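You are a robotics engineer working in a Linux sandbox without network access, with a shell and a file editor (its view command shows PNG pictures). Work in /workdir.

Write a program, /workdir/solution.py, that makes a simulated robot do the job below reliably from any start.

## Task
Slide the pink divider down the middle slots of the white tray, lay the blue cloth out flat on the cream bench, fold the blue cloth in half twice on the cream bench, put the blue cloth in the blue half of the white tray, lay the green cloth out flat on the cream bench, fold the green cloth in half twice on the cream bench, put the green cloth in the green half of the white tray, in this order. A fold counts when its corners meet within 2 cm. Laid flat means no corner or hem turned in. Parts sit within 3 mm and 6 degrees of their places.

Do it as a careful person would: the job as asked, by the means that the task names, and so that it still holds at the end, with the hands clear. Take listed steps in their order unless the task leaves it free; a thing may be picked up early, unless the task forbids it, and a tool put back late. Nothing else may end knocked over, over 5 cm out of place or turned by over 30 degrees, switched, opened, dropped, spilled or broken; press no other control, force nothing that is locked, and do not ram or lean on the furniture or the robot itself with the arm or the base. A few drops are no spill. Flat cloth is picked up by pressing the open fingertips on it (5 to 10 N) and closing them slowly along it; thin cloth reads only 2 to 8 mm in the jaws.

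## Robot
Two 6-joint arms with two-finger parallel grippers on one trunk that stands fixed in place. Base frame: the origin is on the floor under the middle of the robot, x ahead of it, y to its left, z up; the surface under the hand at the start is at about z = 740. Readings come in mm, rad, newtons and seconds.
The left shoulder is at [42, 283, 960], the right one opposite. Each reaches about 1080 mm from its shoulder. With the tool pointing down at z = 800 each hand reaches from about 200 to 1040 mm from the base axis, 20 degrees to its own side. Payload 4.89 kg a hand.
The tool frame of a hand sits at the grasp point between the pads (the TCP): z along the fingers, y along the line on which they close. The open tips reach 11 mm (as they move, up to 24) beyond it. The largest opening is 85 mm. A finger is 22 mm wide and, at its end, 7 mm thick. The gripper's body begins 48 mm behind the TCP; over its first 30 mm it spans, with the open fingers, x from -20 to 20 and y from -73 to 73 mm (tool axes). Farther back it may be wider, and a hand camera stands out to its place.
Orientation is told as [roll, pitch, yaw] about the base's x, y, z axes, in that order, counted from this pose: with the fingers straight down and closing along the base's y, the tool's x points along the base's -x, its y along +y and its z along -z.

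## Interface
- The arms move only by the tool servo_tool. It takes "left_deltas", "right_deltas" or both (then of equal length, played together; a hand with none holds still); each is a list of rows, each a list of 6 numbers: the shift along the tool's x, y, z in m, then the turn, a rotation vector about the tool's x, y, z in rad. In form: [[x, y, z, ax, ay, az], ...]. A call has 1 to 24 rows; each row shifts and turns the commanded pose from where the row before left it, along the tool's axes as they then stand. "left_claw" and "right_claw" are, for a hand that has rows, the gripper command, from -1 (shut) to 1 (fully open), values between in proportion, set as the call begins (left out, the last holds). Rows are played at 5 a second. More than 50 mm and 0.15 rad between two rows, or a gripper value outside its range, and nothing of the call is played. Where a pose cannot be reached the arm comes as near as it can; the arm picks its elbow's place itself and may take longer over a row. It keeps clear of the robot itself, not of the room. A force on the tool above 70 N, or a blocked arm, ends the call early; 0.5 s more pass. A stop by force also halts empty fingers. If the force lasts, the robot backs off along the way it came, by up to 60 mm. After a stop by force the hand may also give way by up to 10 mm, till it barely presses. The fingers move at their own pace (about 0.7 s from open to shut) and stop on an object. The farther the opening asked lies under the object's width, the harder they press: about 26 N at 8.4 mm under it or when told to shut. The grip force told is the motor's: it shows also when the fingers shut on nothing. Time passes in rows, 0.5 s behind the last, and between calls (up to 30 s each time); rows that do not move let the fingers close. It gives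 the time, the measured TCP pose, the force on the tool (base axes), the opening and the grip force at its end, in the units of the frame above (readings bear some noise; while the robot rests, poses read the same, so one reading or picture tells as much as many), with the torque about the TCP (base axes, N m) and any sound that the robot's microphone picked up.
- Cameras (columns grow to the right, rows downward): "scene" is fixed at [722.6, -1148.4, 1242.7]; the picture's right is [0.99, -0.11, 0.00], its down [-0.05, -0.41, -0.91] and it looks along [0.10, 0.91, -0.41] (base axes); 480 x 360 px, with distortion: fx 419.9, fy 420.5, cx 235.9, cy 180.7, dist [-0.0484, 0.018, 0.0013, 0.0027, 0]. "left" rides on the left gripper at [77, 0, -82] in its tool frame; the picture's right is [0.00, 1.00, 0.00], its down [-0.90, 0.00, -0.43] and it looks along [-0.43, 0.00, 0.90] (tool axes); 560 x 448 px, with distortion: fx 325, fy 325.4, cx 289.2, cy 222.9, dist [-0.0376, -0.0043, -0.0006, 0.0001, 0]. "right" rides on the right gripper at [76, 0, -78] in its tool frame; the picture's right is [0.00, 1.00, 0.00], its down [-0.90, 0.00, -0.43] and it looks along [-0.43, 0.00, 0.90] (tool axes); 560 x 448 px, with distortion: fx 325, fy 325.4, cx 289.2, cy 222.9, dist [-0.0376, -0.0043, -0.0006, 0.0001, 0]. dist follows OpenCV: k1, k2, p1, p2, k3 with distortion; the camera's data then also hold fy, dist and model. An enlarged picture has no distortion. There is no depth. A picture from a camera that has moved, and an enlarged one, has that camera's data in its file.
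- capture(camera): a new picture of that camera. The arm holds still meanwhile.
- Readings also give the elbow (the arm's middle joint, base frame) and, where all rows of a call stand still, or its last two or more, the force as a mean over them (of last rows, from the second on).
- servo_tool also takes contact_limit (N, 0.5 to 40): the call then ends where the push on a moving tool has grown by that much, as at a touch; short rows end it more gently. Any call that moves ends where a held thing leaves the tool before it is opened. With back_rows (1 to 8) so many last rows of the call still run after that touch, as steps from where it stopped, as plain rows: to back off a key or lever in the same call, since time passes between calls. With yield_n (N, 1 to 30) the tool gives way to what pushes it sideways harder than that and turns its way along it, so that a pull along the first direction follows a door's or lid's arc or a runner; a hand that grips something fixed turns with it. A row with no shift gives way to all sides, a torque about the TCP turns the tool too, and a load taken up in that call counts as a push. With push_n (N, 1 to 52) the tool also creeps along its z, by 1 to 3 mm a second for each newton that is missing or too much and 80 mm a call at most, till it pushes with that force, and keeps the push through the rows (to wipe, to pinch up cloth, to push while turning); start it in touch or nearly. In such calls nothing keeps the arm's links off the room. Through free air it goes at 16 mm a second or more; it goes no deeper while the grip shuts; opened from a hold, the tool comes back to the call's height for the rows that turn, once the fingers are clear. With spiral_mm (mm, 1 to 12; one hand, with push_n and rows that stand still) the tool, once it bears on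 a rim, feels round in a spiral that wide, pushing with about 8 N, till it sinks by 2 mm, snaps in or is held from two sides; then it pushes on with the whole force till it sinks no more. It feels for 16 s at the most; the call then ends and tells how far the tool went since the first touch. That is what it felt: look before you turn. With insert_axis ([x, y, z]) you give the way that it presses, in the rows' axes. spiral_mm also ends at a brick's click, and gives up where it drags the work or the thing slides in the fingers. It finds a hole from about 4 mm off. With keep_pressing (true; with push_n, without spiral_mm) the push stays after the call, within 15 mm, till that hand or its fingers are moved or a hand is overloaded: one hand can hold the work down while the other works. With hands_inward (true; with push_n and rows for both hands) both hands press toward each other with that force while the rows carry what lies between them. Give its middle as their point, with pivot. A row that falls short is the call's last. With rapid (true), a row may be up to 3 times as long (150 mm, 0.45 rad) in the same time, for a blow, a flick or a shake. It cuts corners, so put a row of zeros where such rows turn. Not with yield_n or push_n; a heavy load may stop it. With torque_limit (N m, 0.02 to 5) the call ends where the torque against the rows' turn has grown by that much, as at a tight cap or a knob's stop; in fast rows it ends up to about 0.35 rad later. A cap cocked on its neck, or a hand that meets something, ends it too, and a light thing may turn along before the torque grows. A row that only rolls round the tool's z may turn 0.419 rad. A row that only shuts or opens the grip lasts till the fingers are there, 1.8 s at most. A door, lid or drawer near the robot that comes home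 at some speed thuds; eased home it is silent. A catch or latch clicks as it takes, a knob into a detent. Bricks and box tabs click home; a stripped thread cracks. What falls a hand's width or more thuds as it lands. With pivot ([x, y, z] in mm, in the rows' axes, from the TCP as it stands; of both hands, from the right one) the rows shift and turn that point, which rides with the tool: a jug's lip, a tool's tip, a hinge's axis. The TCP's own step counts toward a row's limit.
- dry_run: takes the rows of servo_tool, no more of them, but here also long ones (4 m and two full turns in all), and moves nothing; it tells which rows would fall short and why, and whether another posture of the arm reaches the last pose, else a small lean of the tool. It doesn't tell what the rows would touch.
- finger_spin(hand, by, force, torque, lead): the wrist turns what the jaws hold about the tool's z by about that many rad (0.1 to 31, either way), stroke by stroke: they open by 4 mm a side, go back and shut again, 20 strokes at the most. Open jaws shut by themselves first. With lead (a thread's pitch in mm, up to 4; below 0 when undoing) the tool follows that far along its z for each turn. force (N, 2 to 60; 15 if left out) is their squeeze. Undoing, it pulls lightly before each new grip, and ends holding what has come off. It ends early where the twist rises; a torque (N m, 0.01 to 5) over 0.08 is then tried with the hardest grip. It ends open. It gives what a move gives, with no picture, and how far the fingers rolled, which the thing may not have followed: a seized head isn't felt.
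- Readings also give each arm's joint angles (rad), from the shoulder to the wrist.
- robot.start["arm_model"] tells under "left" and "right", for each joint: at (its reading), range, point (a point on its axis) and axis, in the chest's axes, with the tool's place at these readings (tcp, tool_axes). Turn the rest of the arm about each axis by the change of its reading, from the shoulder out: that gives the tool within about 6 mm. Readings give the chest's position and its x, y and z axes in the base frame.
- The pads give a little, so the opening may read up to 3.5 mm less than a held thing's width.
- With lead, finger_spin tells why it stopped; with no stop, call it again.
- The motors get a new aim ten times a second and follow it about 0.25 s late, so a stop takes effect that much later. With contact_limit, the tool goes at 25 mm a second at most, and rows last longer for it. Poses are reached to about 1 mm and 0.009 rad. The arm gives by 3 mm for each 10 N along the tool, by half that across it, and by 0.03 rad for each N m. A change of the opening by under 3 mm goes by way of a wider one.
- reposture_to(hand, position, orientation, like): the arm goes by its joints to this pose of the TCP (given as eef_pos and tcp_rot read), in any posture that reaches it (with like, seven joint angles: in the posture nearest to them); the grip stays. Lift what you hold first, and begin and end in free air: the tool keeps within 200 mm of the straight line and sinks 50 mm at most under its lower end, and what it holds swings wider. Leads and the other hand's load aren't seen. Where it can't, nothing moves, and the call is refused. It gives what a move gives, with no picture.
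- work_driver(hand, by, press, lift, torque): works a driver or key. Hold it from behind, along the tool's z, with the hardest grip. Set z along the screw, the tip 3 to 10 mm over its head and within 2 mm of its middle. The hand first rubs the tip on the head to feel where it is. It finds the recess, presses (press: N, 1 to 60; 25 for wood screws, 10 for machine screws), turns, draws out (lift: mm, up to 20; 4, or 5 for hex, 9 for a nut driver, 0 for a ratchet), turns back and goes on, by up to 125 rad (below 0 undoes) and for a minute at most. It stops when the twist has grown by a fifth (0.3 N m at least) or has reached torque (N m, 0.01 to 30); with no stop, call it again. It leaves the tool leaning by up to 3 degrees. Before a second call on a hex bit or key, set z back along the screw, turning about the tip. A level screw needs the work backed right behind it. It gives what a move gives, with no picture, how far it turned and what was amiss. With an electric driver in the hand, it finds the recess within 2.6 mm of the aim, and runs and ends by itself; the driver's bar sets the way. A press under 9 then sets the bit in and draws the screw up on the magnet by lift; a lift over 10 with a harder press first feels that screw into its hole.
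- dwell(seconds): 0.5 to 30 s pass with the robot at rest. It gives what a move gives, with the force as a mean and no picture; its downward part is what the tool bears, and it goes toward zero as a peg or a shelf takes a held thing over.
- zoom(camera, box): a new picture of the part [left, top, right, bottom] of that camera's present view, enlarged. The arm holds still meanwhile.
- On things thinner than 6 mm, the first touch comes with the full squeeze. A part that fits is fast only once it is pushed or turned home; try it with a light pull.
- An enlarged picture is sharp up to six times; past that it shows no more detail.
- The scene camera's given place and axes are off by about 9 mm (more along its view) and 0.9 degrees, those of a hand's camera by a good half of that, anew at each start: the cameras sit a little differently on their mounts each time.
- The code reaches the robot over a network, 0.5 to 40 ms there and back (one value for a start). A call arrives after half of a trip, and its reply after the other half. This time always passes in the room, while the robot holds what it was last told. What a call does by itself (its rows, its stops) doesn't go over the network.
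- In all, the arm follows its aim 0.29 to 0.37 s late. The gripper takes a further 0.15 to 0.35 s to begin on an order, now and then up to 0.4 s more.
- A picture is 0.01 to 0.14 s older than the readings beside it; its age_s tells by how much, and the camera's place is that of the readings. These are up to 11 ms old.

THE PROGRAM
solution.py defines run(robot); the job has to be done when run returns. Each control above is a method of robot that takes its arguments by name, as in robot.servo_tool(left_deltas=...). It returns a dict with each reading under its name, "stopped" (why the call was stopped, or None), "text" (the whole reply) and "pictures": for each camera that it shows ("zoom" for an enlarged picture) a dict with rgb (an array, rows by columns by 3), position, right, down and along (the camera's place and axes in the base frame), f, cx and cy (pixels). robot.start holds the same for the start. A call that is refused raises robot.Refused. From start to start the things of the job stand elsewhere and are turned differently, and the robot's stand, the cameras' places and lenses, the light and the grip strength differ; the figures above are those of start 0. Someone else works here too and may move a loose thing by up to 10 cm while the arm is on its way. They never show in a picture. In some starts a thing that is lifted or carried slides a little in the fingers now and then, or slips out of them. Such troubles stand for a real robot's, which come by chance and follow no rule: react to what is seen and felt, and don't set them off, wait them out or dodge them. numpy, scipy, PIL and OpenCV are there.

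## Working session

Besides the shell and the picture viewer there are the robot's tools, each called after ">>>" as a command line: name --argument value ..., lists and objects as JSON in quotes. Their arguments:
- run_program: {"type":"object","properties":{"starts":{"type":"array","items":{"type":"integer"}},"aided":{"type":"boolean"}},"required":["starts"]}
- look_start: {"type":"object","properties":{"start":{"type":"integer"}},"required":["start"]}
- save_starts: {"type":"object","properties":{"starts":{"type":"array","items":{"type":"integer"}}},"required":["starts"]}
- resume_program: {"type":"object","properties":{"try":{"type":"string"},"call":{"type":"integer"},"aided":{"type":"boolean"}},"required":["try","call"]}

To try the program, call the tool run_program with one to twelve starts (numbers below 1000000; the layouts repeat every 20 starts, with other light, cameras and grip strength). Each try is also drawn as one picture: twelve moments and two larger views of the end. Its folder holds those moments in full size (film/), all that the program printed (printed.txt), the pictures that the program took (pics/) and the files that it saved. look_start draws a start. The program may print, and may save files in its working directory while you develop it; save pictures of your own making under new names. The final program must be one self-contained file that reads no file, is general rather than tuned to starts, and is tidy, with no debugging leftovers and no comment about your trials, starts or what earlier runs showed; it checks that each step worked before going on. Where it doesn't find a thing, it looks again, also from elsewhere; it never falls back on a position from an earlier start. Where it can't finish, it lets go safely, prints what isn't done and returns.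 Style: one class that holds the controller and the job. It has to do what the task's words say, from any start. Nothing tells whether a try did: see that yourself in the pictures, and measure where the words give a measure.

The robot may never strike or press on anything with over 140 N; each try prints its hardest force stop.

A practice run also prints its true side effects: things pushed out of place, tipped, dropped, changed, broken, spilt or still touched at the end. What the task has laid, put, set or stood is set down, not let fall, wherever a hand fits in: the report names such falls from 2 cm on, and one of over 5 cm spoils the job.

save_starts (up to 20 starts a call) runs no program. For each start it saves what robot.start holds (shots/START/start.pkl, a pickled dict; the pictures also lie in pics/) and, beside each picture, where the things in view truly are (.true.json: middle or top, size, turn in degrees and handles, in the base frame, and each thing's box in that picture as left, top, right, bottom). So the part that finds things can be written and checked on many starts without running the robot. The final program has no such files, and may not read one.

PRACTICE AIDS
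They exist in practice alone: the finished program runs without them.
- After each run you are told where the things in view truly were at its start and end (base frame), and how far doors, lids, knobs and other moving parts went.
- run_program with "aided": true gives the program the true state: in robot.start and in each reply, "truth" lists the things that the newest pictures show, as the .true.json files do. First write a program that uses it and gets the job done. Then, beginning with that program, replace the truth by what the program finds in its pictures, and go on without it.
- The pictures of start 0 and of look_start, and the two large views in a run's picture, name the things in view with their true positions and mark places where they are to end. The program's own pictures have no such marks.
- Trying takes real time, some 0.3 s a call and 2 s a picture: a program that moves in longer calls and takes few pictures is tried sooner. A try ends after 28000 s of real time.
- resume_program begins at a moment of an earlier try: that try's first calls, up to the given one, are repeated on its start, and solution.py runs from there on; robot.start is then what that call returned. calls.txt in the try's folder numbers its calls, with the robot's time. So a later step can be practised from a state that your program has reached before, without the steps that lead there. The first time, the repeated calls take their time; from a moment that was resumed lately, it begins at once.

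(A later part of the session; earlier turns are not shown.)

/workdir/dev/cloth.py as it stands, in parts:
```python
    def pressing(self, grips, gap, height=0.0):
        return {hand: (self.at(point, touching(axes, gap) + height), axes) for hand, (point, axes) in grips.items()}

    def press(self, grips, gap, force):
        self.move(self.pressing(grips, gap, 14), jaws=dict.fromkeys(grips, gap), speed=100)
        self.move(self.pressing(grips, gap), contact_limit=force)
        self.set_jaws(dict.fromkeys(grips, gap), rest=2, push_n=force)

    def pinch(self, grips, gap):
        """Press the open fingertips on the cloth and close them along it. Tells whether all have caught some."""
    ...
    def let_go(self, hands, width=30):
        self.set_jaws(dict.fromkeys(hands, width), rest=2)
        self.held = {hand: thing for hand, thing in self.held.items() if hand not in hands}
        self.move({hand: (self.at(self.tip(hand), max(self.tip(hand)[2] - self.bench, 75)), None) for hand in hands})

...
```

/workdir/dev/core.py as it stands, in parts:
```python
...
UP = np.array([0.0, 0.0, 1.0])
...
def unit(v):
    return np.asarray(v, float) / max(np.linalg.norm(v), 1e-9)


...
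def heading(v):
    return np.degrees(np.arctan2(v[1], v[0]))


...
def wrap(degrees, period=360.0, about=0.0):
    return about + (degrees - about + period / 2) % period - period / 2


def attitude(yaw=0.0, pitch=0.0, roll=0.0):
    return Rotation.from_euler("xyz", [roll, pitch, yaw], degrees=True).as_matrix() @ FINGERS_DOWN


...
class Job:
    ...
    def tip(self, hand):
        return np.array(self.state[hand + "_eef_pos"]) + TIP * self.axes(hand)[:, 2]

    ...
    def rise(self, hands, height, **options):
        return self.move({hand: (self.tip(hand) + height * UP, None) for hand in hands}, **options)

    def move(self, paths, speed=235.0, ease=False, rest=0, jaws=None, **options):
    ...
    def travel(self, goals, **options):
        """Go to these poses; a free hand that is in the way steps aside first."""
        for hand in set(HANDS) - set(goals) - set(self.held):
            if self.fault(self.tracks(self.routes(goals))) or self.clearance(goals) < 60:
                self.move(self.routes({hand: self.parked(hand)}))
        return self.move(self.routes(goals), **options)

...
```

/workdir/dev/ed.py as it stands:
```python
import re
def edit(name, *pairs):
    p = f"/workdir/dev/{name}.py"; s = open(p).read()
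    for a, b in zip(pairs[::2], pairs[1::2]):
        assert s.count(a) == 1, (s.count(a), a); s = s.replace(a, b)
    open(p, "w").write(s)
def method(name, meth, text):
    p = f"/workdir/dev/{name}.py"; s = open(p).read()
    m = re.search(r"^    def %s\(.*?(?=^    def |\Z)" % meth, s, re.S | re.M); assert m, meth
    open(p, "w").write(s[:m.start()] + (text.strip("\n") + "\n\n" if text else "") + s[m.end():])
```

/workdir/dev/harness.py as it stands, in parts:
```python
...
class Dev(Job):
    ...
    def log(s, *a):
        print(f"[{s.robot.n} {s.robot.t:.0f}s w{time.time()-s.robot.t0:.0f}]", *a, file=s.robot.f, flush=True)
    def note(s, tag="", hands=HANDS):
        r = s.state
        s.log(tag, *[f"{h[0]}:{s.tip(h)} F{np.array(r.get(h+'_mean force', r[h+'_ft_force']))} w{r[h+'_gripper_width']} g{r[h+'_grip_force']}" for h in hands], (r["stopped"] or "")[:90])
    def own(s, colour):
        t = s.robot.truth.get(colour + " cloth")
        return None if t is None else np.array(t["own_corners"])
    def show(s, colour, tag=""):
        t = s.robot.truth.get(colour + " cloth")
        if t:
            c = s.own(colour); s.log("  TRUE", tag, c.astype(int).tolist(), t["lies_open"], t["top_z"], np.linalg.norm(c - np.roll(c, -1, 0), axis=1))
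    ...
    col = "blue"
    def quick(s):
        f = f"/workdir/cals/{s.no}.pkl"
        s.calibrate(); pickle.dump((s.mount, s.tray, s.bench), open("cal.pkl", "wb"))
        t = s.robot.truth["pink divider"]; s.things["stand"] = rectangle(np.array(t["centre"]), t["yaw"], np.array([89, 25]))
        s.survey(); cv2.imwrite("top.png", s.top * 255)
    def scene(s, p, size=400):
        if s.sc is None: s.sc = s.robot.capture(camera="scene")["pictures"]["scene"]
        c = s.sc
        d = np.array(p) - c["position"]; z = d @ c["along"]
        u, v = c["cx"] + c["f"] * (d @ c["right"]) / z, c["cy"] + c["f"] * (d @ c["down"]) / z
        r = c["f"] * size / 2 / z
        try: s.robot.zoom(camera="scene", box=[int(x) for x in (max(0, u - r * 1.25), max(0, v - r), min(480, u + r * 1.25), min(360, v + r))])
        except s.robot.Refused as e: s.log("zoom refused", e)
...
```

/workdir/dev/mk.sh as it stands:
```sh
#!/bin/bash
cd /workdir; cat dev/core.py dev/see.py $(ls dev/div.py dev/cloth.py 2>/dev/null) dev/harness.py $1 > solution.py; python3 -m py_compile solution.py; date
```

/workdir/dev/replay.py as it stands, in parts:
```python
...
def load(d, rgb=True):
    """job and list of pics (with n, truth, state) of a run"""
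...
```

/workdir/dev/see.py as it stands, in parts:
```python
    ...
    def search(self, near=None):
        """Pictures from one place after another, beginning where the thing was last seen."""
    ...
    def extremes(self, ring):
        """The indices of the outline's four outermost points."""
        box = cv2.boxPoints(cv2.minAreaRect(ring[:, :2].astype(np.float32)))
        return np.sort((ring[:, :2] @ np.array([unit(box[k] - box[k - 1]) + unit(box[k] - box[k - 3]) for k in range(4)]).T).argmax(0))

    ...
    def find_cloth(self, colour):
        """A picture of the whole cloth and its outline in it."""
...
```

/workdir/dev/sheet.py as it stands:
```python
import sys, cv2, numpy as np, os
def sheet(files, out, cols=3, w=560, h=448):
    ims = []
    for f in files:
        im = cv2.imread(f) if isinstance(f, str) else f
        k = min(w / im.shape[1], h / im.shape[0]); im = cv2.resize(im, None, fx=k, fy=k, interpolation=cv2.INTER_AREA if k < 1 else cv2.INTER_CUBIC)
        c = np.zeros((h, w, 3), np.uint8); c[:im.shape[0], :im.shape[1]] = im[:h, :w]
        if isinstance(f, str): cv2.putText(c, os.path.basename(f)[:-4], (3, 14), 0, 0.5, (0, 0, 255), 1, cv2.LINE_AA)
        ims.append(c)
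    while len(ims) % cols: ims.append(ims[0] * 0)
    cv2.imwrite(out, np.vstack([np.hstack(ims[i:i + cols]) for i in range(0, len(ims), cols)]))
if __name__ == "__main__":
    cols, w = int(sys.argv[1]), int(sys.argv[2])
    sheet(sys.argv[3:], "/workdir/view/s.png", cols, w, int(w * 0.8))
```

View /workdir/view/s.png

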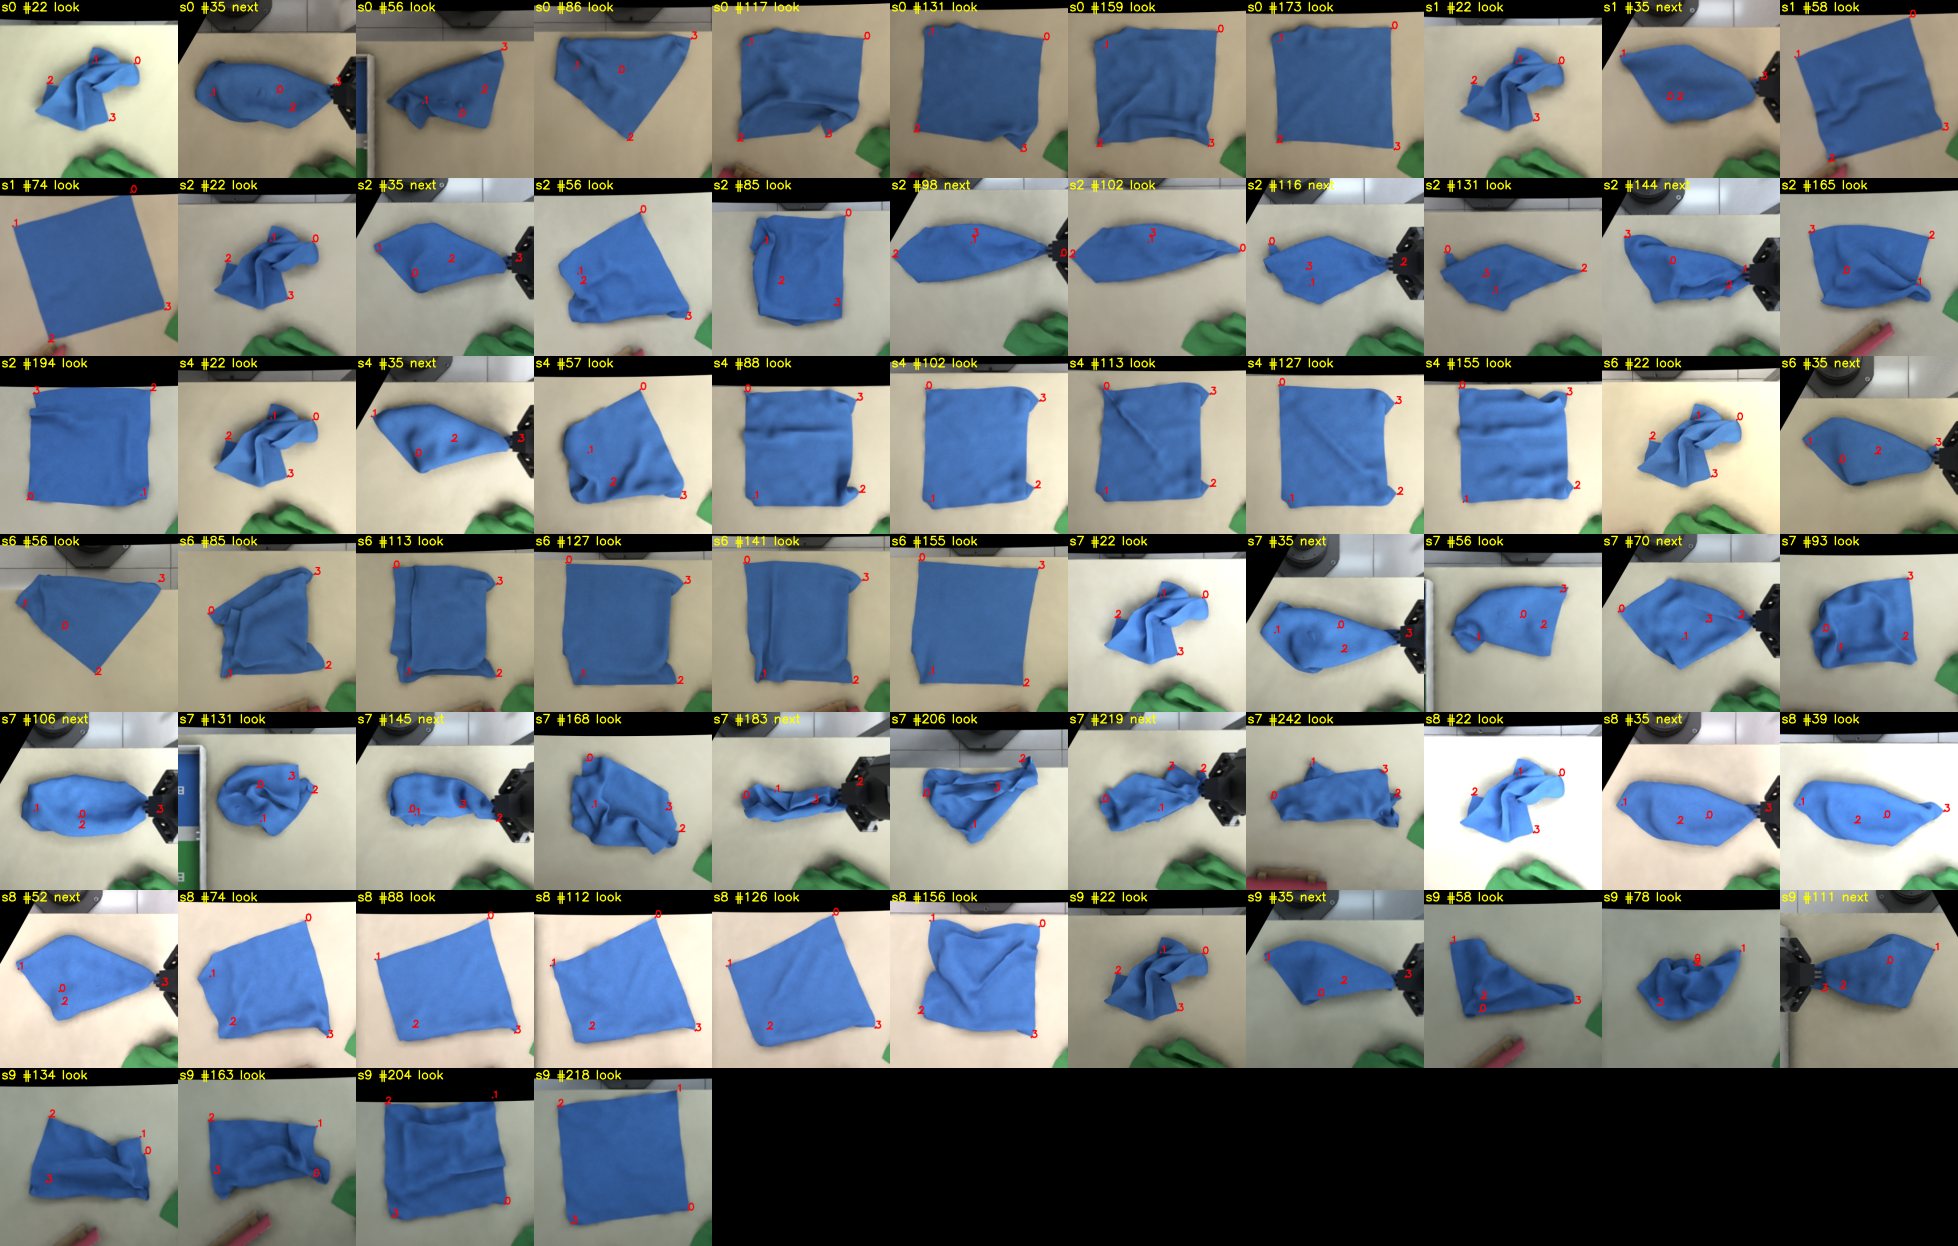

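```bash
cd /workdir/dev; python3 - <<'E'
from ed import *
edit("harness","    def quick(s):",'''    def resume(s, d):
        s.mount, s.tray, s.bench = pickle.load(open(f"/workdir/runs/{d}/cal.pkl", "rb")); s.top = (cv2.imread(f"/workdir/runs/{d}/top.png", 0) > 0).astype(np.uint8)
        s.k = int(re.search(r"/(\\d+)_start", os.getcwd()).group(1))
    def quick(s):''')
E
cd ..; cat > dev/f5.py <<'E'
def main(s):
    s.resume("025_start8"); k = s.k - 26; col = "blue"; ci = 2
    pic, ring = s.find_cloth(col); s.show(col, "look"); c = s.own(col)
    tips = ring[s.extremes(ring)]; v = tips[np.linalg.norm(tips - c[ci], axis=1).argmin()]; s.log(v, tips)
    inward = unit(tips.mean(0) - v) if k != 2 else unit([-1, -0.1, 0]); h = "right"; R = attitude(wrap(heading(inward), 180, 20))
    if k in (0, 2):
        g = {h: (v + 30 * unit(tips.mean(0) - v), R if k == 0 else attitude(90))}
        s.travel(s.pressing(g, 0, 40), jaws={h: 0}); s.press(g, 0, 6)
        for i in range(4):
            s.move({h: (s.tip(h) + 20 * inward, None)}, speed=40, push_n=6 if k == 0 else 2); s.note("drag", [h]); s.log(s.own(col)[ci]); s.scene(s.tip(h), 150)
        s.rise([h], 60)
    else:
        g = {h: (v + 45 * inward, R)}
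        s.travel(s.pressing(g, 40, 40), jaws={h: 40}); s.pinch(g, 40)
        for d in (50 * UP, 50 * UP + 20 * inward, -70 * UP + 40 * inward, 60 * inward):
            s.move({h: (s.tip(h) + d, None)}, speed=80); s.note("drag", [h]); s.log(s.own(col)[ci]); s.scene(s.tip(h) - 20 * UP, 180)
        s.let_go([h])
    s.find_cloth(col); s.show(col, "look")
E
dev/mk.sh dev/f5.py
```

```text
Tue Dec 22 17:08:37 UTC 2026
```

>>> resume_program --try "025_start8" --call 88 --aided true

```text
start 8: the program ran to its end; ended at 187 s after 20 calls; force stops 0; side effects: none; picture: runs/026_start8/film.png
truly, at the start (base frame, mm): pink divider middle [887.0, -18.0, 769.0], turned -70.0 degrees; blue cloth middle [591.0, 192.0, 758.0], its own corners [[541.0, 290.0, 742.0], [538.0, 196.0, 741.0], [584.0, 94.0, 741.0], [669.0, 233.0, 742.0]], 31% lying open; cream bench top [768.0, -76.0, 740.0], turned -90.0 degrees; blue half of the white tray top [582.0, -386.0, 743.0], turned -90.0 degrees; green cloth middle [808.0, 245.0, 755.0], its own corners [[793.0, 214.0, 745.0], [809.0, 119.0, 741.0], [855.0, 172.0, 741.0], [855.0, 357.0, 741.0]], 37% lying open; green half of the white tray top [774.0, -386.0, 743.0], turned -90.0 degrees; white cloth tray middle [678.0, -386.0, 758.0], turned -90.0 degrees; wooden stand middle [887.0, -18.0, 749.0], turned -70.0 degrees
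truly, at the end (base frame, mm): pink divider middle [887.0, -18.0, 769.0], turned -70.0 degrees; blue cloth middle [645.0, -43.0, 747.0], its own corners [[492.0, 50.0, 743.0], [580.0, -203.0, 741.0], [690.0, -89.0, 756.0], [757.0, 90.0, 741.0]], 68% lying open; cream bench top [768.0, -76.0, 740.0], turned -90.0 degrees; blue half of the white tray top [582.0, -386.0, 743.0], turned -90.0 degrees; green cloth middle [808.0, 245.0, 755.0], its own corners [[793.0, 214.0, 745.0], [809.0, 119.0, 741.0], [855.0, 172.0, 741.0], [855.0, 357.0, 741.0]], 37% lying open; green half of the white tray top [774.0, -386.0, 743.0], turned -90.0 degrees; orange club t-shirt middle [671.0, 648.0, 785.0], its own corners (two of the hem, then the upper outer ends) [[630.0, 577.0, 742.0], [656.0, 616.0, 741.0], [789.0, 590.0, 745.0], [702.0, 583.0, 744.0]], the middle of its top edge [697.0, 646.0, 841.0], 14% lying open; wooden stand middle [887.0, -18.0, 749.0], turned -70.0 degrees
```

>>> resume_program --try "025_start8" --call 88 --aided true

```text
start 8: the program ran to its end; ended at 193 s after 23 calls; force stops 0; side effects: none; picture: runs/027_start8/film.png
truly, at the start (base frame, mm): pink divider middle [887.0, -18.0, 769.0], turned -70.0 degrees; blue cloth middle [591.0, 192.0, 758.0], its own corners [[541.0, 290.0, 742.0], [538.0, 196.0, 741.0], [584.0, 94.0, 741.0], [669.0, 233.0, 742.0]], 31% lying open; cream bench top [768.0, -76.0, 740.0], turned -90.0 degrees; blue half of the white tray top [582.0, -386.0, 743.0], turned -90.0 degrees; green cloth middle [808.0, 245.0, 755.0], its own corners [[793.0, 214.0, 745.0], [809.0, 119.0, 741.0], [855.0, 172.0, 741.0], [855.0, 357.0, 741.0]], 37% lying open; green half of the white tray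 top [774.0, -386.0, 743.0], turned -90.0 degrees; white cloth tray middle [678.0, -386.0, 758.0], turned -90.0 degrees; wooden stand middle [887.0, -18.0, 749.0], turned -70.0 degrees
truly, at the end (base frame, mm): pink divider middle [887.0, -18.0, 769.0], turned -70.0 degrees; blue cloth middle [660.0, -43.0, 748.0], its own corners [[497.0, 31.0, 743.0], [678.0, -169.0, 741.0], [698.0, -158.0, 741.0], [766.0, 73.0, 741.0]], 58% lying open; cream bench top [768.0, -76.0, 740.0], turned -90.0 degrees; blue half of the white tray top [582.0, -386.0, 743.0], turned -90.0 degrees; green cloth middle [808.0, 245.0, 755.0], its own corners [[793.0, 214.0, 745.0], [809.0, 119.0, 741.0], [855.0, 172.0, 741.0], [855.0, 357.0, 741.0]], 37% lying open; green half of the white tray top [774.0, -386.0, 743.0], turned -90.0 degrees; orange club t-shirt middle [671.0, 648.0, 785.0], its own corners (two of the hem, then the upper outer ends) [[630.0, 577.0, 742.0], [656.0, 616.0, 741.0], [789.0, 590.0, 745.0], [702.0, 583.0, 744.0]], the middle of its top edge [697.0, 646.0, 841.0], 14% lying open; wooden stand middle [887.0, -18.0, 749.0], turned -70.0 degrees
```

>>> resume_program --try "025_start8" --call 88 --aided true

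```text
start 8: the program ran to its end; ended at 189 s after 20 calls; force stops 0; side effects: none; picture: runs/028_start8/film.png
truly, at the start (base frame, mm): pink divider middle [887.0, -18.0, 769.0], turned -70.0 degrees; blue cloth middle [591.0, 192.0, 758.0], its own corners [[541.0, 290.0, 742.0], [538.0, 196.0, 741.0], [584.0, 94.0, 741.0], [669.0, 233.0, 742.0]], 31% lying open; cream bench top [768.0, -76.0, 740.0], turned -90.0 degrees; blue half of the white tray top [582.0, -386.0, 743.0], turned -90.0 degrees; green cloth middle [808.0, 245.0, 755.0], its own corners [[793.0, 214.0, 745.0], [809.0, 119.0, 741.0], [855.0, 172.0, 741.0], [855.0, 357.0, 741.0]], 37% lying open; green half of the white tray top [774.0, -386.0, 743.0], turned -90.0 degrees; white cloth tray middle [678.0, -386.0, 758.0], turned -90.0 degrees; wooden stand middle [887.0, -18.0, 749.0], turned -70.0 degrees
truly, at the end (base frame, mm): pink divider middle [887.0, -18.0, 769.0], turned -70.0 degrees; blue cloth middle [640.0, -68.0, 745.0], its own corners [[503.0, 55.0, 743.0], [541.0, -212.0, 741.0], [667.0, -150.0, 761.0], [770.0, 51.0, 741.0]], 72% lying open; cream bench top [768.0, -76.0, 740.0], turned -90.0 degrees; blue half of the white tray top [582.0, -386.0, 743.0], turned -90.0 degrees; green cloth middle [808.0, 245.0, 755.0], its own corners [[793.0, 214.0, 745.0], [809.0, 119.0, 741.0], [855.0, 172.0, 741.0], [855.0, 357.0, 741.0]], 37% lying open; green half of the white tray top [774.0, -386.0, 743.0], turned -90.0 degrees; orange club t-shirt middle [671.0, 648.0, 785.0], its own corners (two of the hem, then the upper outer ends) [[630.0, 577.0, 742.0], [656.0, 616.0, 741.0], [789.0, 590.0, 745.0], [702.0, 583.0, 744.0]], the middle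 of its top edge [697.0, 646.0, 841.0], 14% lying open; wooden stand middle [887.0, -18.0, 749.0], turned -70.0 degrees
```

```bash
cd /workdir; cat runs/02[678]_start8/log.txt | cut -c1-150; python3 dev/sheet.py 5 380 $(for d in runs/02[678]_start8; do ls $d/pics/*zoom.png | tail -4; ls $d/pics/*t.png | tail -1; done)
```

```text
[4 173s w9]   TRUE look [[506, 26, 743], [598, -227, 741], [750, -142, 758], [763, 87, 741]] 0.78 762.0 [269.2 175.  230.  264.1]
[4 173s w9] [ 778.3 -171.4  739.8] [[ 599.2 -223.5  739.8]
 [ 778.3 -171.4  739.8]
 [ 752.8   92.7  739.8]
 [ 508.3   24.8  739.8]]
[9 180s w35] drag r:[ 740.8 -139.8  742.1] F[ 0.6 -0.4  5.8] w0.2 g13.1 
[9 180s w35] [ 737. -125.  742.]
[12 181s w45] drag r:[ 725.2 -126.6  742. ] F[ 1.  -0.4  6.5] w0.2 g12.4 
[12 181s w45] [ 721. -112.  742.]
[14 182s w52] drag r:[ 710.3 -113.5  742.1] F[ 0.9 -1.1  7. ] w0.2 g13.2 
[14 182s w52] [706. -99. 742.]
[16 184s w59] drag r:[694.  -99.9 742.1] F[ 0.9 -0.9  5.1] w0.2 g12.9 
[16 184s w59] [690. -85. 742.]
[20 187s w67]   TRUE look [[492, 50, 743], [580, -203, 741], [690, -89, 756], [757, 90, 741]] 0.68 781.0 [267.9 159.1 191.7 268. ]
[4 173s w7]   TRUE look [[506, 26, 743], [598, -227, 741], [750, -142, 758], [763, 87, 741]] 0.78 762.0 [269.2 175.  230.  264.1]
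[4 173s w7] [ 778.4 -171.3  739.8] [[ 599.3 -223.6  739.8]
 [ 778.4 -171.3  739.8]
 [ 754.7   91.9  739.8]
 [ 508.4   24.9  739.8]]
[10 182s w46] pinched 40 r:[ 744.1 -141.   741.6] F[1.  0.4 7.7] w10.8 g13.6 
[11 184s w54] drag r:[ 744.9 -140.8  787.9] F[ 1.4  1.4 -0.8] w10.4 g12.9 
[11 184s w54] [ 744. -145.  762.]
[14 185s w66] drag r:[ 729.4 -129.1  837.3] F[0.  0.2 0.1] w10.4 g12.9 
[14 185s w66] [ 720. -177.  773.]
[16 187s w77] drag r:[ 699.2 -102.6  768.4] F[-0.6 -0.2 -0.2] w10.4 g12.7 
[16 187s w77] [ 731. -175.  741.]
[18 188s w86] drag r:[652.6 -63.7 767.6] F[0.2 0.3 0.3] w10.4 g13.5 
[18 188s w86] [ 693. -143.  741.]
[23 193s w106]   TRUE look [[497, 31, 743], [678, -169, 741], [698, -158, 741], [766, 73, 741]] 0.58 775.0 [269.7  22.8 240.8 272.3]
[4 173s w8]   TRUE look [[506, 26, 743], [598, -227, 741], [750, -142, 758], [763, 87, 741]] 0.78 762.0 [269.2 175.  230.  264.1]
[4 173s w8] [ 778.3 -171.4  739.8] [[ 599.3 -223.6  739.8]
 [ 778.3 -171.4  739.8]
 [ 752.8   92.7  739.8]
 [ 508.3   24.8  739.8]]
[9 181s w30] drag r:[ 734.9 -153.4  742.3] F[0.9 0.  2.7] w0.2 g12.7 
[9 181s w30] [ 730. -140.  742.]
[12 182s w37] drag r:[ 715.2 -155.1  742.1] F[-0.4 -0.6  2.5] w0.2 g12.9 
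[12 182s w37] [ 710. -142.  742.]
[14 183s w43] drag r:[ 695.4 -157.3  742.6] F[-0.2  0.   0.8] w0.2 g12.7 
[14 183s w43] [ 691. -144.  742.]
[16 185s w48] drag r:[ 676.1 -159.2  742.2] F[1.  0.7 2.4] w0.2 g13.2 
[16 185s w48] [ 672. -146.  742.]
[20 189s w57]   TRUE look [[503, 55, 743], [541, -212, 741], [667, -150, 761], [770, 51, 741]] 0.72 770.0 [269.7 141.8 226.7 267. ]
```

View /workdir/view/s.png

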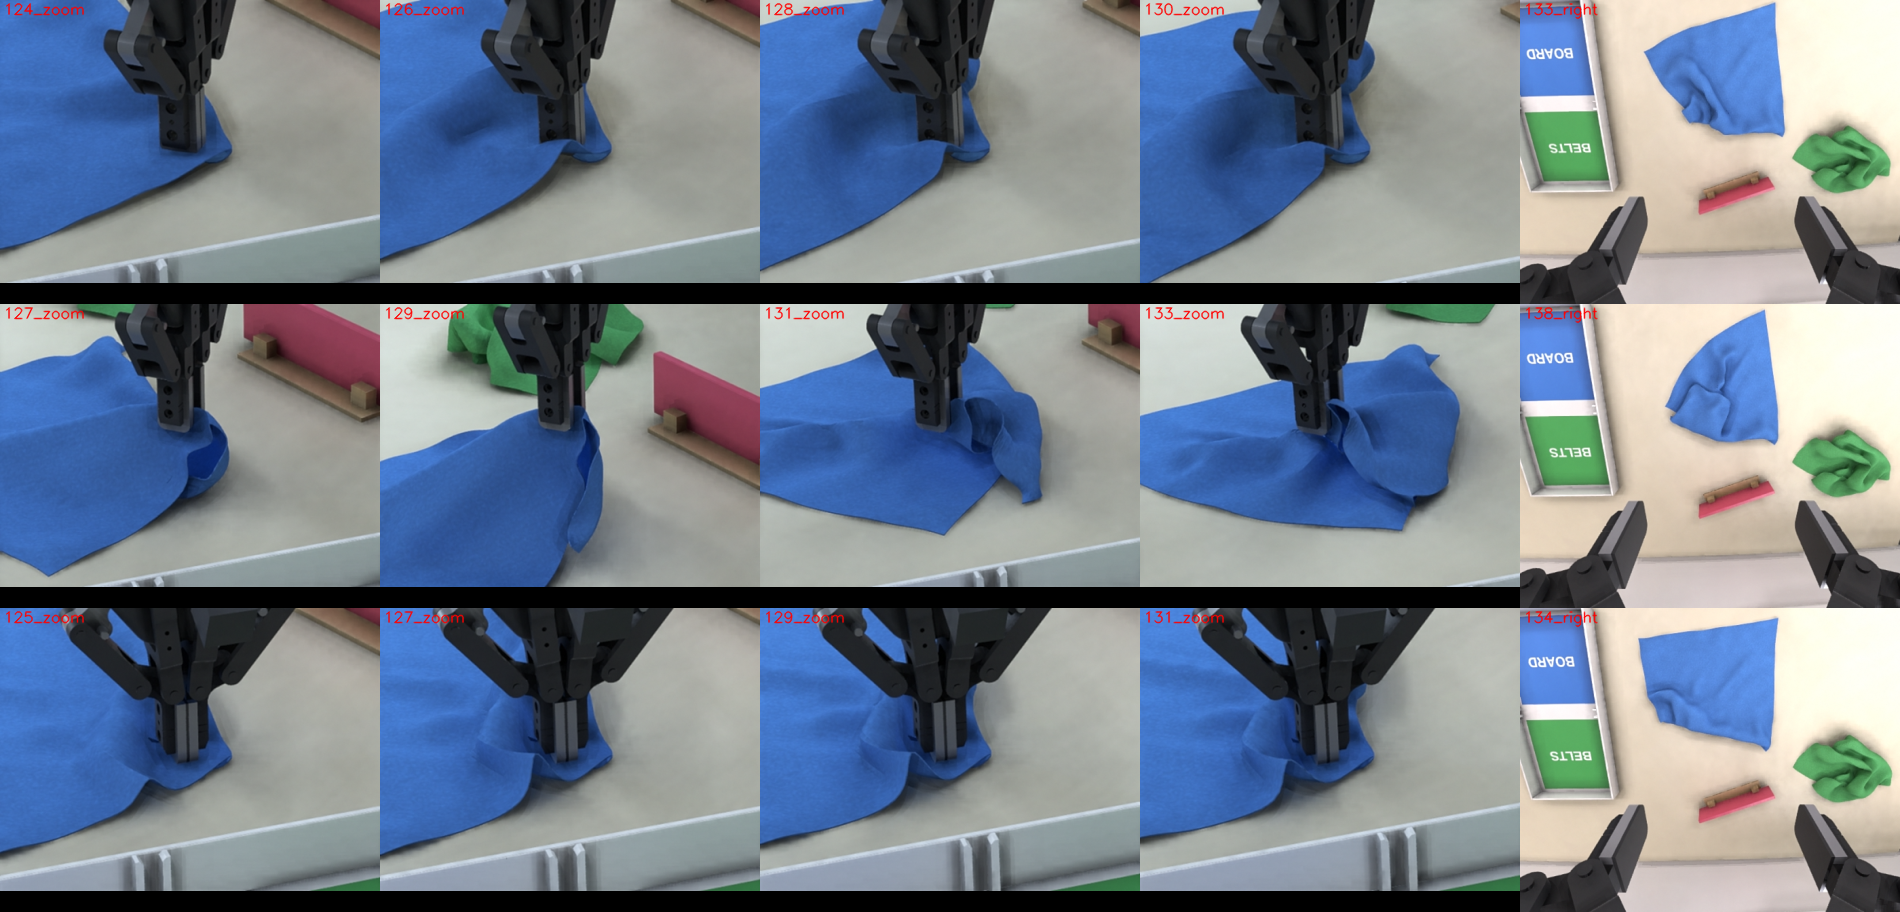

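```bash
cd /workdir; ls; ls dev; wc -l dev/*.py; cat dev/core.py
```

```text
__pycache__
dev
old
pics
runs
shots
solution.py
start0
view
base.py
brief.py
cal.py
cloth.py
col.py
core.py
div.py
e1.py
e10.py
e11.py
e12.py
e2.py
e3.py
e4.py
e5.py
e6.py
e7.py
e8.py
e9.py
ed.py
ex.py
f1.py
f2.py
f3.py
f4.py
f5.py
fake.py
harness.py
last.sh
mk.sh
pics.py
plans.py
rec.py
replay.py
see.py
sheet.py
t1.py
t2.py
t3.py
t4.py
t5.py
t6.py
t7.py
   72 dev/base.py
   16 dev/brief.py
   57 dev/cal.py
  226 dev/cloth.py
   18 dev/col.py
  261 dev/core.py
  156 dev/div.py
   18 dev/e1.py
   22 dev/e10.py
   25 dev/e11.py
   34 dev/e12.py
   22 dev/e2.py
   15 dev/e3.py
    2 dev/e4.py
    6 dev/e5.py
   17 dev/e6.py
   22 dev/e7.py
   28 dev/e8.py
   17 dev/e9.py
   10 dev/ed.py
   46 dev/ex.py
   10 dev/f1.py
    4 dev/f2.py
   14 dev/f3.py
    6 dev/f4.py
   18 dev/f5.py
   21 dev/fake.py
   62 dev/harness.py
    6 dev/pics.py
   24 dev/plans.py
    7 dev/rec.py
   25 dev/replay.py
  291 dev/see.py
   14 dev/sheet.py
   11 dev/t1.py
   11 dev/t2.py
    8 dev/t3.py
    9 dev/t4.py
    9 dev/t5.py
    9 dev/t6.py
   26 dev/t7.py
 1675 total
from collections import namedtuple
from contextlib import suppress
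from itertools import permutations, product

import cv2
import numpy as np
from scipy.ndimage import gaussian_filter1d, map_coordinates, minimum_filter1d
from scipy.optimize import least_squares
from scipy.spatial.transform import Rotation

HANDS = ("left", "right")
SIDE = {"left": 1.0, "right": -1.0}
OTHER = {"left": "right", "right": "left"}
UP = np.array([0.0, 0.0, 1.0])
FINGERS_DOWN = np.diag([-1.0, 1.0, -1.0])
TIP = 24.0
OPEN = 85.0
ARM_BASE = np.array([60.0, 420.0, 960.0])
UPPER_ARM, FOREARM, WRIST_ASIDE, WRIST_LINK, WRIST_TO_TIP = 425.0, 392.0, 127.0, 100.0, 266.0
HAND_BALLS = np.array([[0, 10, -12, 14], [0, -10, -12, 14], [0, 18, -40, 21], [0, -18, -40, 21], [0, 40, -65, 22],
                       [0, -40, -65, 22], [0, 50, -88, 22], [0, -50, -88, 22], [0, 0, -85, 30], [0, 0, -130, 42],
                       [0, 0, -170, 42], [0, 0, -210, 45], [0, 0, -250, 48], [0, 0, -290, 48], [80, 0, -116, 25],
                       [-29, 0, -118, 24]], float)
CAMERA = np.array([77.0, 0.0, -104.0])
MAP_ORIGIN, MAP_SHAPE = np.array([250.0, -750.0]), (900, 1500)
TRAY_HALF, TRAY_FLOOR, TRAY_WALL = np.array([190.0, 94.0]), 3.5, 32.5
DIVIDER_HALF = np.array([89.0, 4.0, 25.0])
BOX = np.array([[x, y, z] for x in (-1, 1) for y in (-1, 1) for z in (-1, 1)], float)
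COLOURS = ("blue", "green")
LONGEST_HEM = 275.0
CORNER_GAP, CORNER_INSET = 40.0, 28.0
CLOTH_IN_JAWS, PINCH_FORCE = 0.5, 7.0
Corner = namedtuple("Corner", "doubt point beak ahead back dbg")


def unit(v):
    return np.asarray(v, float) / max(np.linalg.norm(v), 1e-9)


def spin(axis, degrees):
    return Rotation.from_rotvec(unit(axis) * np.radians(degrees)).as_matrix()


def heading(v):
    return np.degrees(np.arctan2(v[1], v[0]))


def way(degrees):
    return np.array([np.cos(np.radians(degrees)), np.sin(np.radians(degrees)), 0.0])


def wrap(degrees, period=360.0, about=0.0):
    return about + (degrees - about + period / 2) % period - period / 2


def attitude(yaw=0.0, pitch=0.0, roll=0.0):
    return Rotation.from_euler("xyz", [roll, pitch, yaw], degrees=True).as_matrix() @ FINGERS_DOWN


def leaned(axes, toward, degrees):
    return spin(np.cross(UP, toward), degrees) @ axes


def touching(axes, opening):
    """How high the point between the shut fingertips is when the fingers, this far open, touch the ground."""
    short = 57 - np.sqrt(57 ** 2 - max(opening / 2 - 6, 0) ** 2)
    return np.abs(axes[2]) @ [11, opening / 2 + 6, -short]


def fit_line(points):
    """A point on the line through these points, its direction from the first to the last, and their scatter."""
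    middle = points.mean(0)
    _, spread, axes = np.linalg.svd(points - middle, full_matrices=False)
    return middle, axes[0] * np.sign(axes[0] @ (points[-1] - points[0]) + 1e-9), spread[1] / np.sqrt(len(points))


def crossing(first, second):
    normal = np.cross(UP, second[1])
    return first[0] + first[1] * ((second[0] - first[0]) @ normal) / (first[1] @ normal + 1e-9)


def rectangle(centre, degrees, half):
    return centre[:2] + np.array([[1, 1], [-1, 1], [-1, -1], [1, -1]]) * half @ spin(UP, degrees)[:2, :2].T


def area(ring):
    return cv2.contourArea(ring[:, :2].astype(np.float32))


def paint(chart, ring, value):
    cv2.fillPoly(chart, [np.round(ring[:, :2] - MAP_ORIGIN)[:, ::-1].astype(np.int32)], value)


def read(chart, point):
    return chart[tuple(np.clip(point[:2] - MAP_ORIGIN, 0, np.array(MAP_SHAPE) - 1).astype(int))]


def colour_mask(rgb, colour):
    r, g, b = np.moveaxis(np.log(cv2.GaussianBlur(rgb.astype(np.float32), (0, 0), 0.7) + 4), 2, 0)
    if colour == "blue":
        return (b - r > 0.4) & (b - g > 0.12)
    if colour == "green":
        return (g - r > 0.22) & (g - b > 0.2)
    return (r - g > 0.5) & (b - g > -0.1)


class Job:
    def __init__(self, robot):
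        self.robot = robot
        self.state = robot.start
        self.mount = {hand: np.zeros(6) for hand in HANDS}
        self.bench = 740.0
        self.tray = None
        self.held = {}
        self.done = []
        self.top = np.zeros(MAP_SHAPE, np.uint8)
        self.things = {}
        self.dice = np.random.default_rng(0)

    def axes(self, hand):
        return Rotation.from_euler("xyz", self.state[hand + "_tcp_rot"]).as_matrix() @ FINGERS_DOWN

    def tip(self, hand):
        return np.array(self.state[hand + "_eef_pos"]) + TIP * self.axes(hand)[:, 2]

    def opening(self, hand):
        return self.state[hand + "_gripper_width"]

    def at(self, point, height=0.0):
        return np.array([point[0], point[1], self.bench + height])

    def pose(self, hand):
        return self.tip(hand), self.axes(hand)

    def arm(self, hand, pose):
        """Reach to spare (mm), roll of the last joint (degrees) and balls that cover the arm at this pose."""
        tip, axes = pose
        base = ARM_BASE * [1, SIDE[hand], 1]
        wrist = tip - WRIST_TO_TIP * axes[:, 2]
        radius = max(np.linalg.norm((wrist - base)[:2]), WRIST_ASIDE)
        ahead = way(heading(wrist - base) + SIDE[hand] * np.degrees(np.arcsin(WRIST_ASIDE / radius)))
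        across = np.cross(UP, ahead)
        link = unit(np.cross(axes[:, 2], across))
        knee = wrist - WRIST_LINK * link
        end = knee + SIDE[hand] * WRIST_ASIDE * across
        span = np.linalg.norm(end - base)
        along = (end - base) / span
        foot = (UPPER_ARM ** 2 - FOREARM ** 2 + span ** 2) / (2 * span)
        elbow = base + foot * along + np.sqrt(max(UPPER_ARM ** 2 - foot ** 2, 0)) * np.cross(along, across)
        centres = np.vstack([np.linspace(wrist, knee - 20 * link, 4), np.linspace(knee, end, 4)[1:], np.linspace(end, elbow, 8)[1:]])
        balls = np.vstack([np.c_[tip + HAND_BALLS[:, :3] @ axes.T, HAND_BALLS[:, 3]], np.c_[centres, np.full(len(centres), 49.0)]])
        roll = np.degrees(np.arctan2(-link @ axes[:, 1], -link @ axes[:, 0]))
        return min(UPPER_ARM + FOREARM - span, radius - 250, wrist[0] - 270), roll, balls

    def clearance(self, poses):
        a, b = (self.arm(h, poses.get(h) or self.pose(h))[2] for h in HANDS)
        return (np.linalg.norm(a[:, None, :3] - b[:, :3], axis=2) - a[:, None, 3] - b[:, 3]).min()

    def reaches(self, hand, pose, spare=10.0):
        margin, roll, _ = self.arm(hand, pose)
        return margin > spare and abs(roll) < 165

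    def servo(self, rows, jaws=None, **options):
        for hand, width in (jaws or {}).items():
            options[hand + "_claw"] = float(np.clip(2 * width / OPEN - 1, -1, 1))
        self.state = self.robot.servo_tool(**{h + "_deltas": r for h, r in rows.items()}, **options)
        return not self.state["stopped"]

    def tracks(self, paths, speed=235.0, ease=False, start=None):
        """The poses, row by row, that take the hands through these paths together."""
        poses = {}
        count = max(len(path) for path in paths.values())
        for hand, path in paths.items():
            poses[hand] = [start[hand] if start else self.pose(hand)]
            for point, axes in path + [(None, None)] * (count - len(path)):
                before = poses[hand][-1]
                poses[hand].append((before[0] if point is None else np.array(point, float), before[1] if axes is None else axes))
        lengths = np.full(count, 1e-6)
        for path in poses.values():
            for i, ((p, a), (q, b)) in enumerate(zip(path, path[1:])):
                shift = max(np.linalg.norm(q - p), np.linalg.norm(q - p - TIP * (b - a)[:, 2]))
                lengths[i] = max(lengths[i], 5 * shift / speed, Rotation.from_matrix(a.T @ b).magnitude() / 0.145)
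        ends = np.r_[0, np.cumsum(lengths)]
        ramp = [0.25, 0.55, 0.85] if ease else []
        steps = np.array(ramp + [1.0] * int(np.ceil(max(ends[-1] - 2 * sum(ramp), 0))) + ramp[::-1])
        marks = np.interp(np.r_[0, np.cumsum(steps)] / steps.sum() * ends[-1], ends, np.arange(count + 1))
        tracks = {hand: [] for hand in poses}
        for hand, path in poses.items():
            for mark in marks:
                i = min(int(mark), count - 1)
                (p, a), (q, b) = path[i], path[i + 1]
                axes = a @ Rotation.from_rotvec(Rotation.from_matrix(a.T @ b).as_rotvec() * (mark - i)).as_matrix()
                tracks[hand].append((p + (q - p) * (mark - i), axes))
        return tracks

    def fault(self, tracks):
        steps = [dict(zip(tracks, poses)) for poses in zip(*tracks.values())]
        gaps = [self.clearance(poses) for poses in steps]
        if min(gaps) < min(4.0, gaps[0] - 2):
            return "the hands would meet"
        for hand, track in tracks.items():
            margins, rolls = np.array([self.arm(hand, pose)[:2] for pose in track]).T
            if margins.min() < min(2.0, margins[0] - 2) or np.abs(np.unwrap(rolls, period=360)).max() > max(172, abs(rolls[0]) + 1):
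                return f"the {hand} hand cannot reach"
        return None

    def playable(self, stages):
        """Whether the hands can pass through these stages, each of which gives a pose for every hand that moves."""
        if not all(self.clearance(stage) > 6 and all(self.reaches(*item) for item in stage.items()) for stage in stages):
            return False
        return not self.fault(self.tracks({hand: [stage[hand] for stage in stages] for hand in stages[0]}, start=stages[0]))

    def play(self, stages, **options):
        return self.move({hand: [stage[hand] for stage in stages] for hand in stages[0]}, **options)

    def rise(self, hands, height, **options):
        return self.move({hand: (self.tip(hand) + height * UP, None) for hand in hands}, **options)

    def move(self, paths, speed=235.0, ease=False, rest=0, jaws=None, **options):
        paths = {h: p if isinstance(p, list) else [p] for h, p in paths.items()}
        for hand in jaws or {}:
            paths.setdefault(hand, [(None, None)])
        tracks = self.tracks(paths, speed, ease)
        fault = self.fault(tracks)
        if fault:
            raise RuntimeError(fault)
        rows = {hand: [np.r_[a.T @ (q - p - TIP * (b - a)[:, 2]) / 1000, Rotation.from_matrix(a.T @ b).as_rotvec()].tolist()
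                       for (p, a), (q, b) in zip(track, track[1:])] + [[0.0] * 6] * rest for hand, track in tracks.items()}
        for first in range(0, len(next(iter(rows.values()))), 24):
            if not self.servo({h: r[first:first + 24] for h, r in rows.items()}, jaws, **options):
                return False
            if "out of reach" in self.state["text"]:
                raise RuntimeError("a hand fell short of its aim")
        return True

    def routes(self, goals):
        """Paths to these poses that stay above the things on the bench and within the roll of the wrists."""
        paths = {}
        for hand, (point, axes) in goals.items():
            start, before = self.pose(hand)
            first, last = (np.r_[p[:2], max(p[2], self.bench + 75)] for p in (start, point))
            middle = before @ Rotation.from_rotvec(Rotation.from_matrix(before.T @ axes).as_rotvec() / 2).as_matrix()
            rolls = [self.arm(hand, pose)[1] for pose in ((first, before), ((first + last) / 2, middle), (last, axes))]
            if abs(wrap(rolls[1] - (rolls[0] + rolls[2]) / 2)) > 90:
                middle = middle @ spin(UP, 180)
            paths[hand] = [(first, before), ((first + last) / 2, middle), (last, axes), (point, axes)]
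        return paths

    def parked(self, hand):
        return self.at([400, 430 * SIDE[hand]], 230), attitude()

    def travel(self, goals, **options):
        """Go to these poses; a free hand that is in the way steps aside first."""
        for hand in set(HANDS) - set(goals) - set(self.held):
            if self.fault(self.tracks(self.routes(goals))) or self.clearance(goals) < 60:
                self.move(self.routes({hand: self.parked(hand)}))
        return self.move(self.routes(goals), **options)

    def set_jaws(self, jaws, rest=4, **options):
        return self.servo({h: [[0.0] * 6] * rest for h in jaws}, jaws, **options)
```

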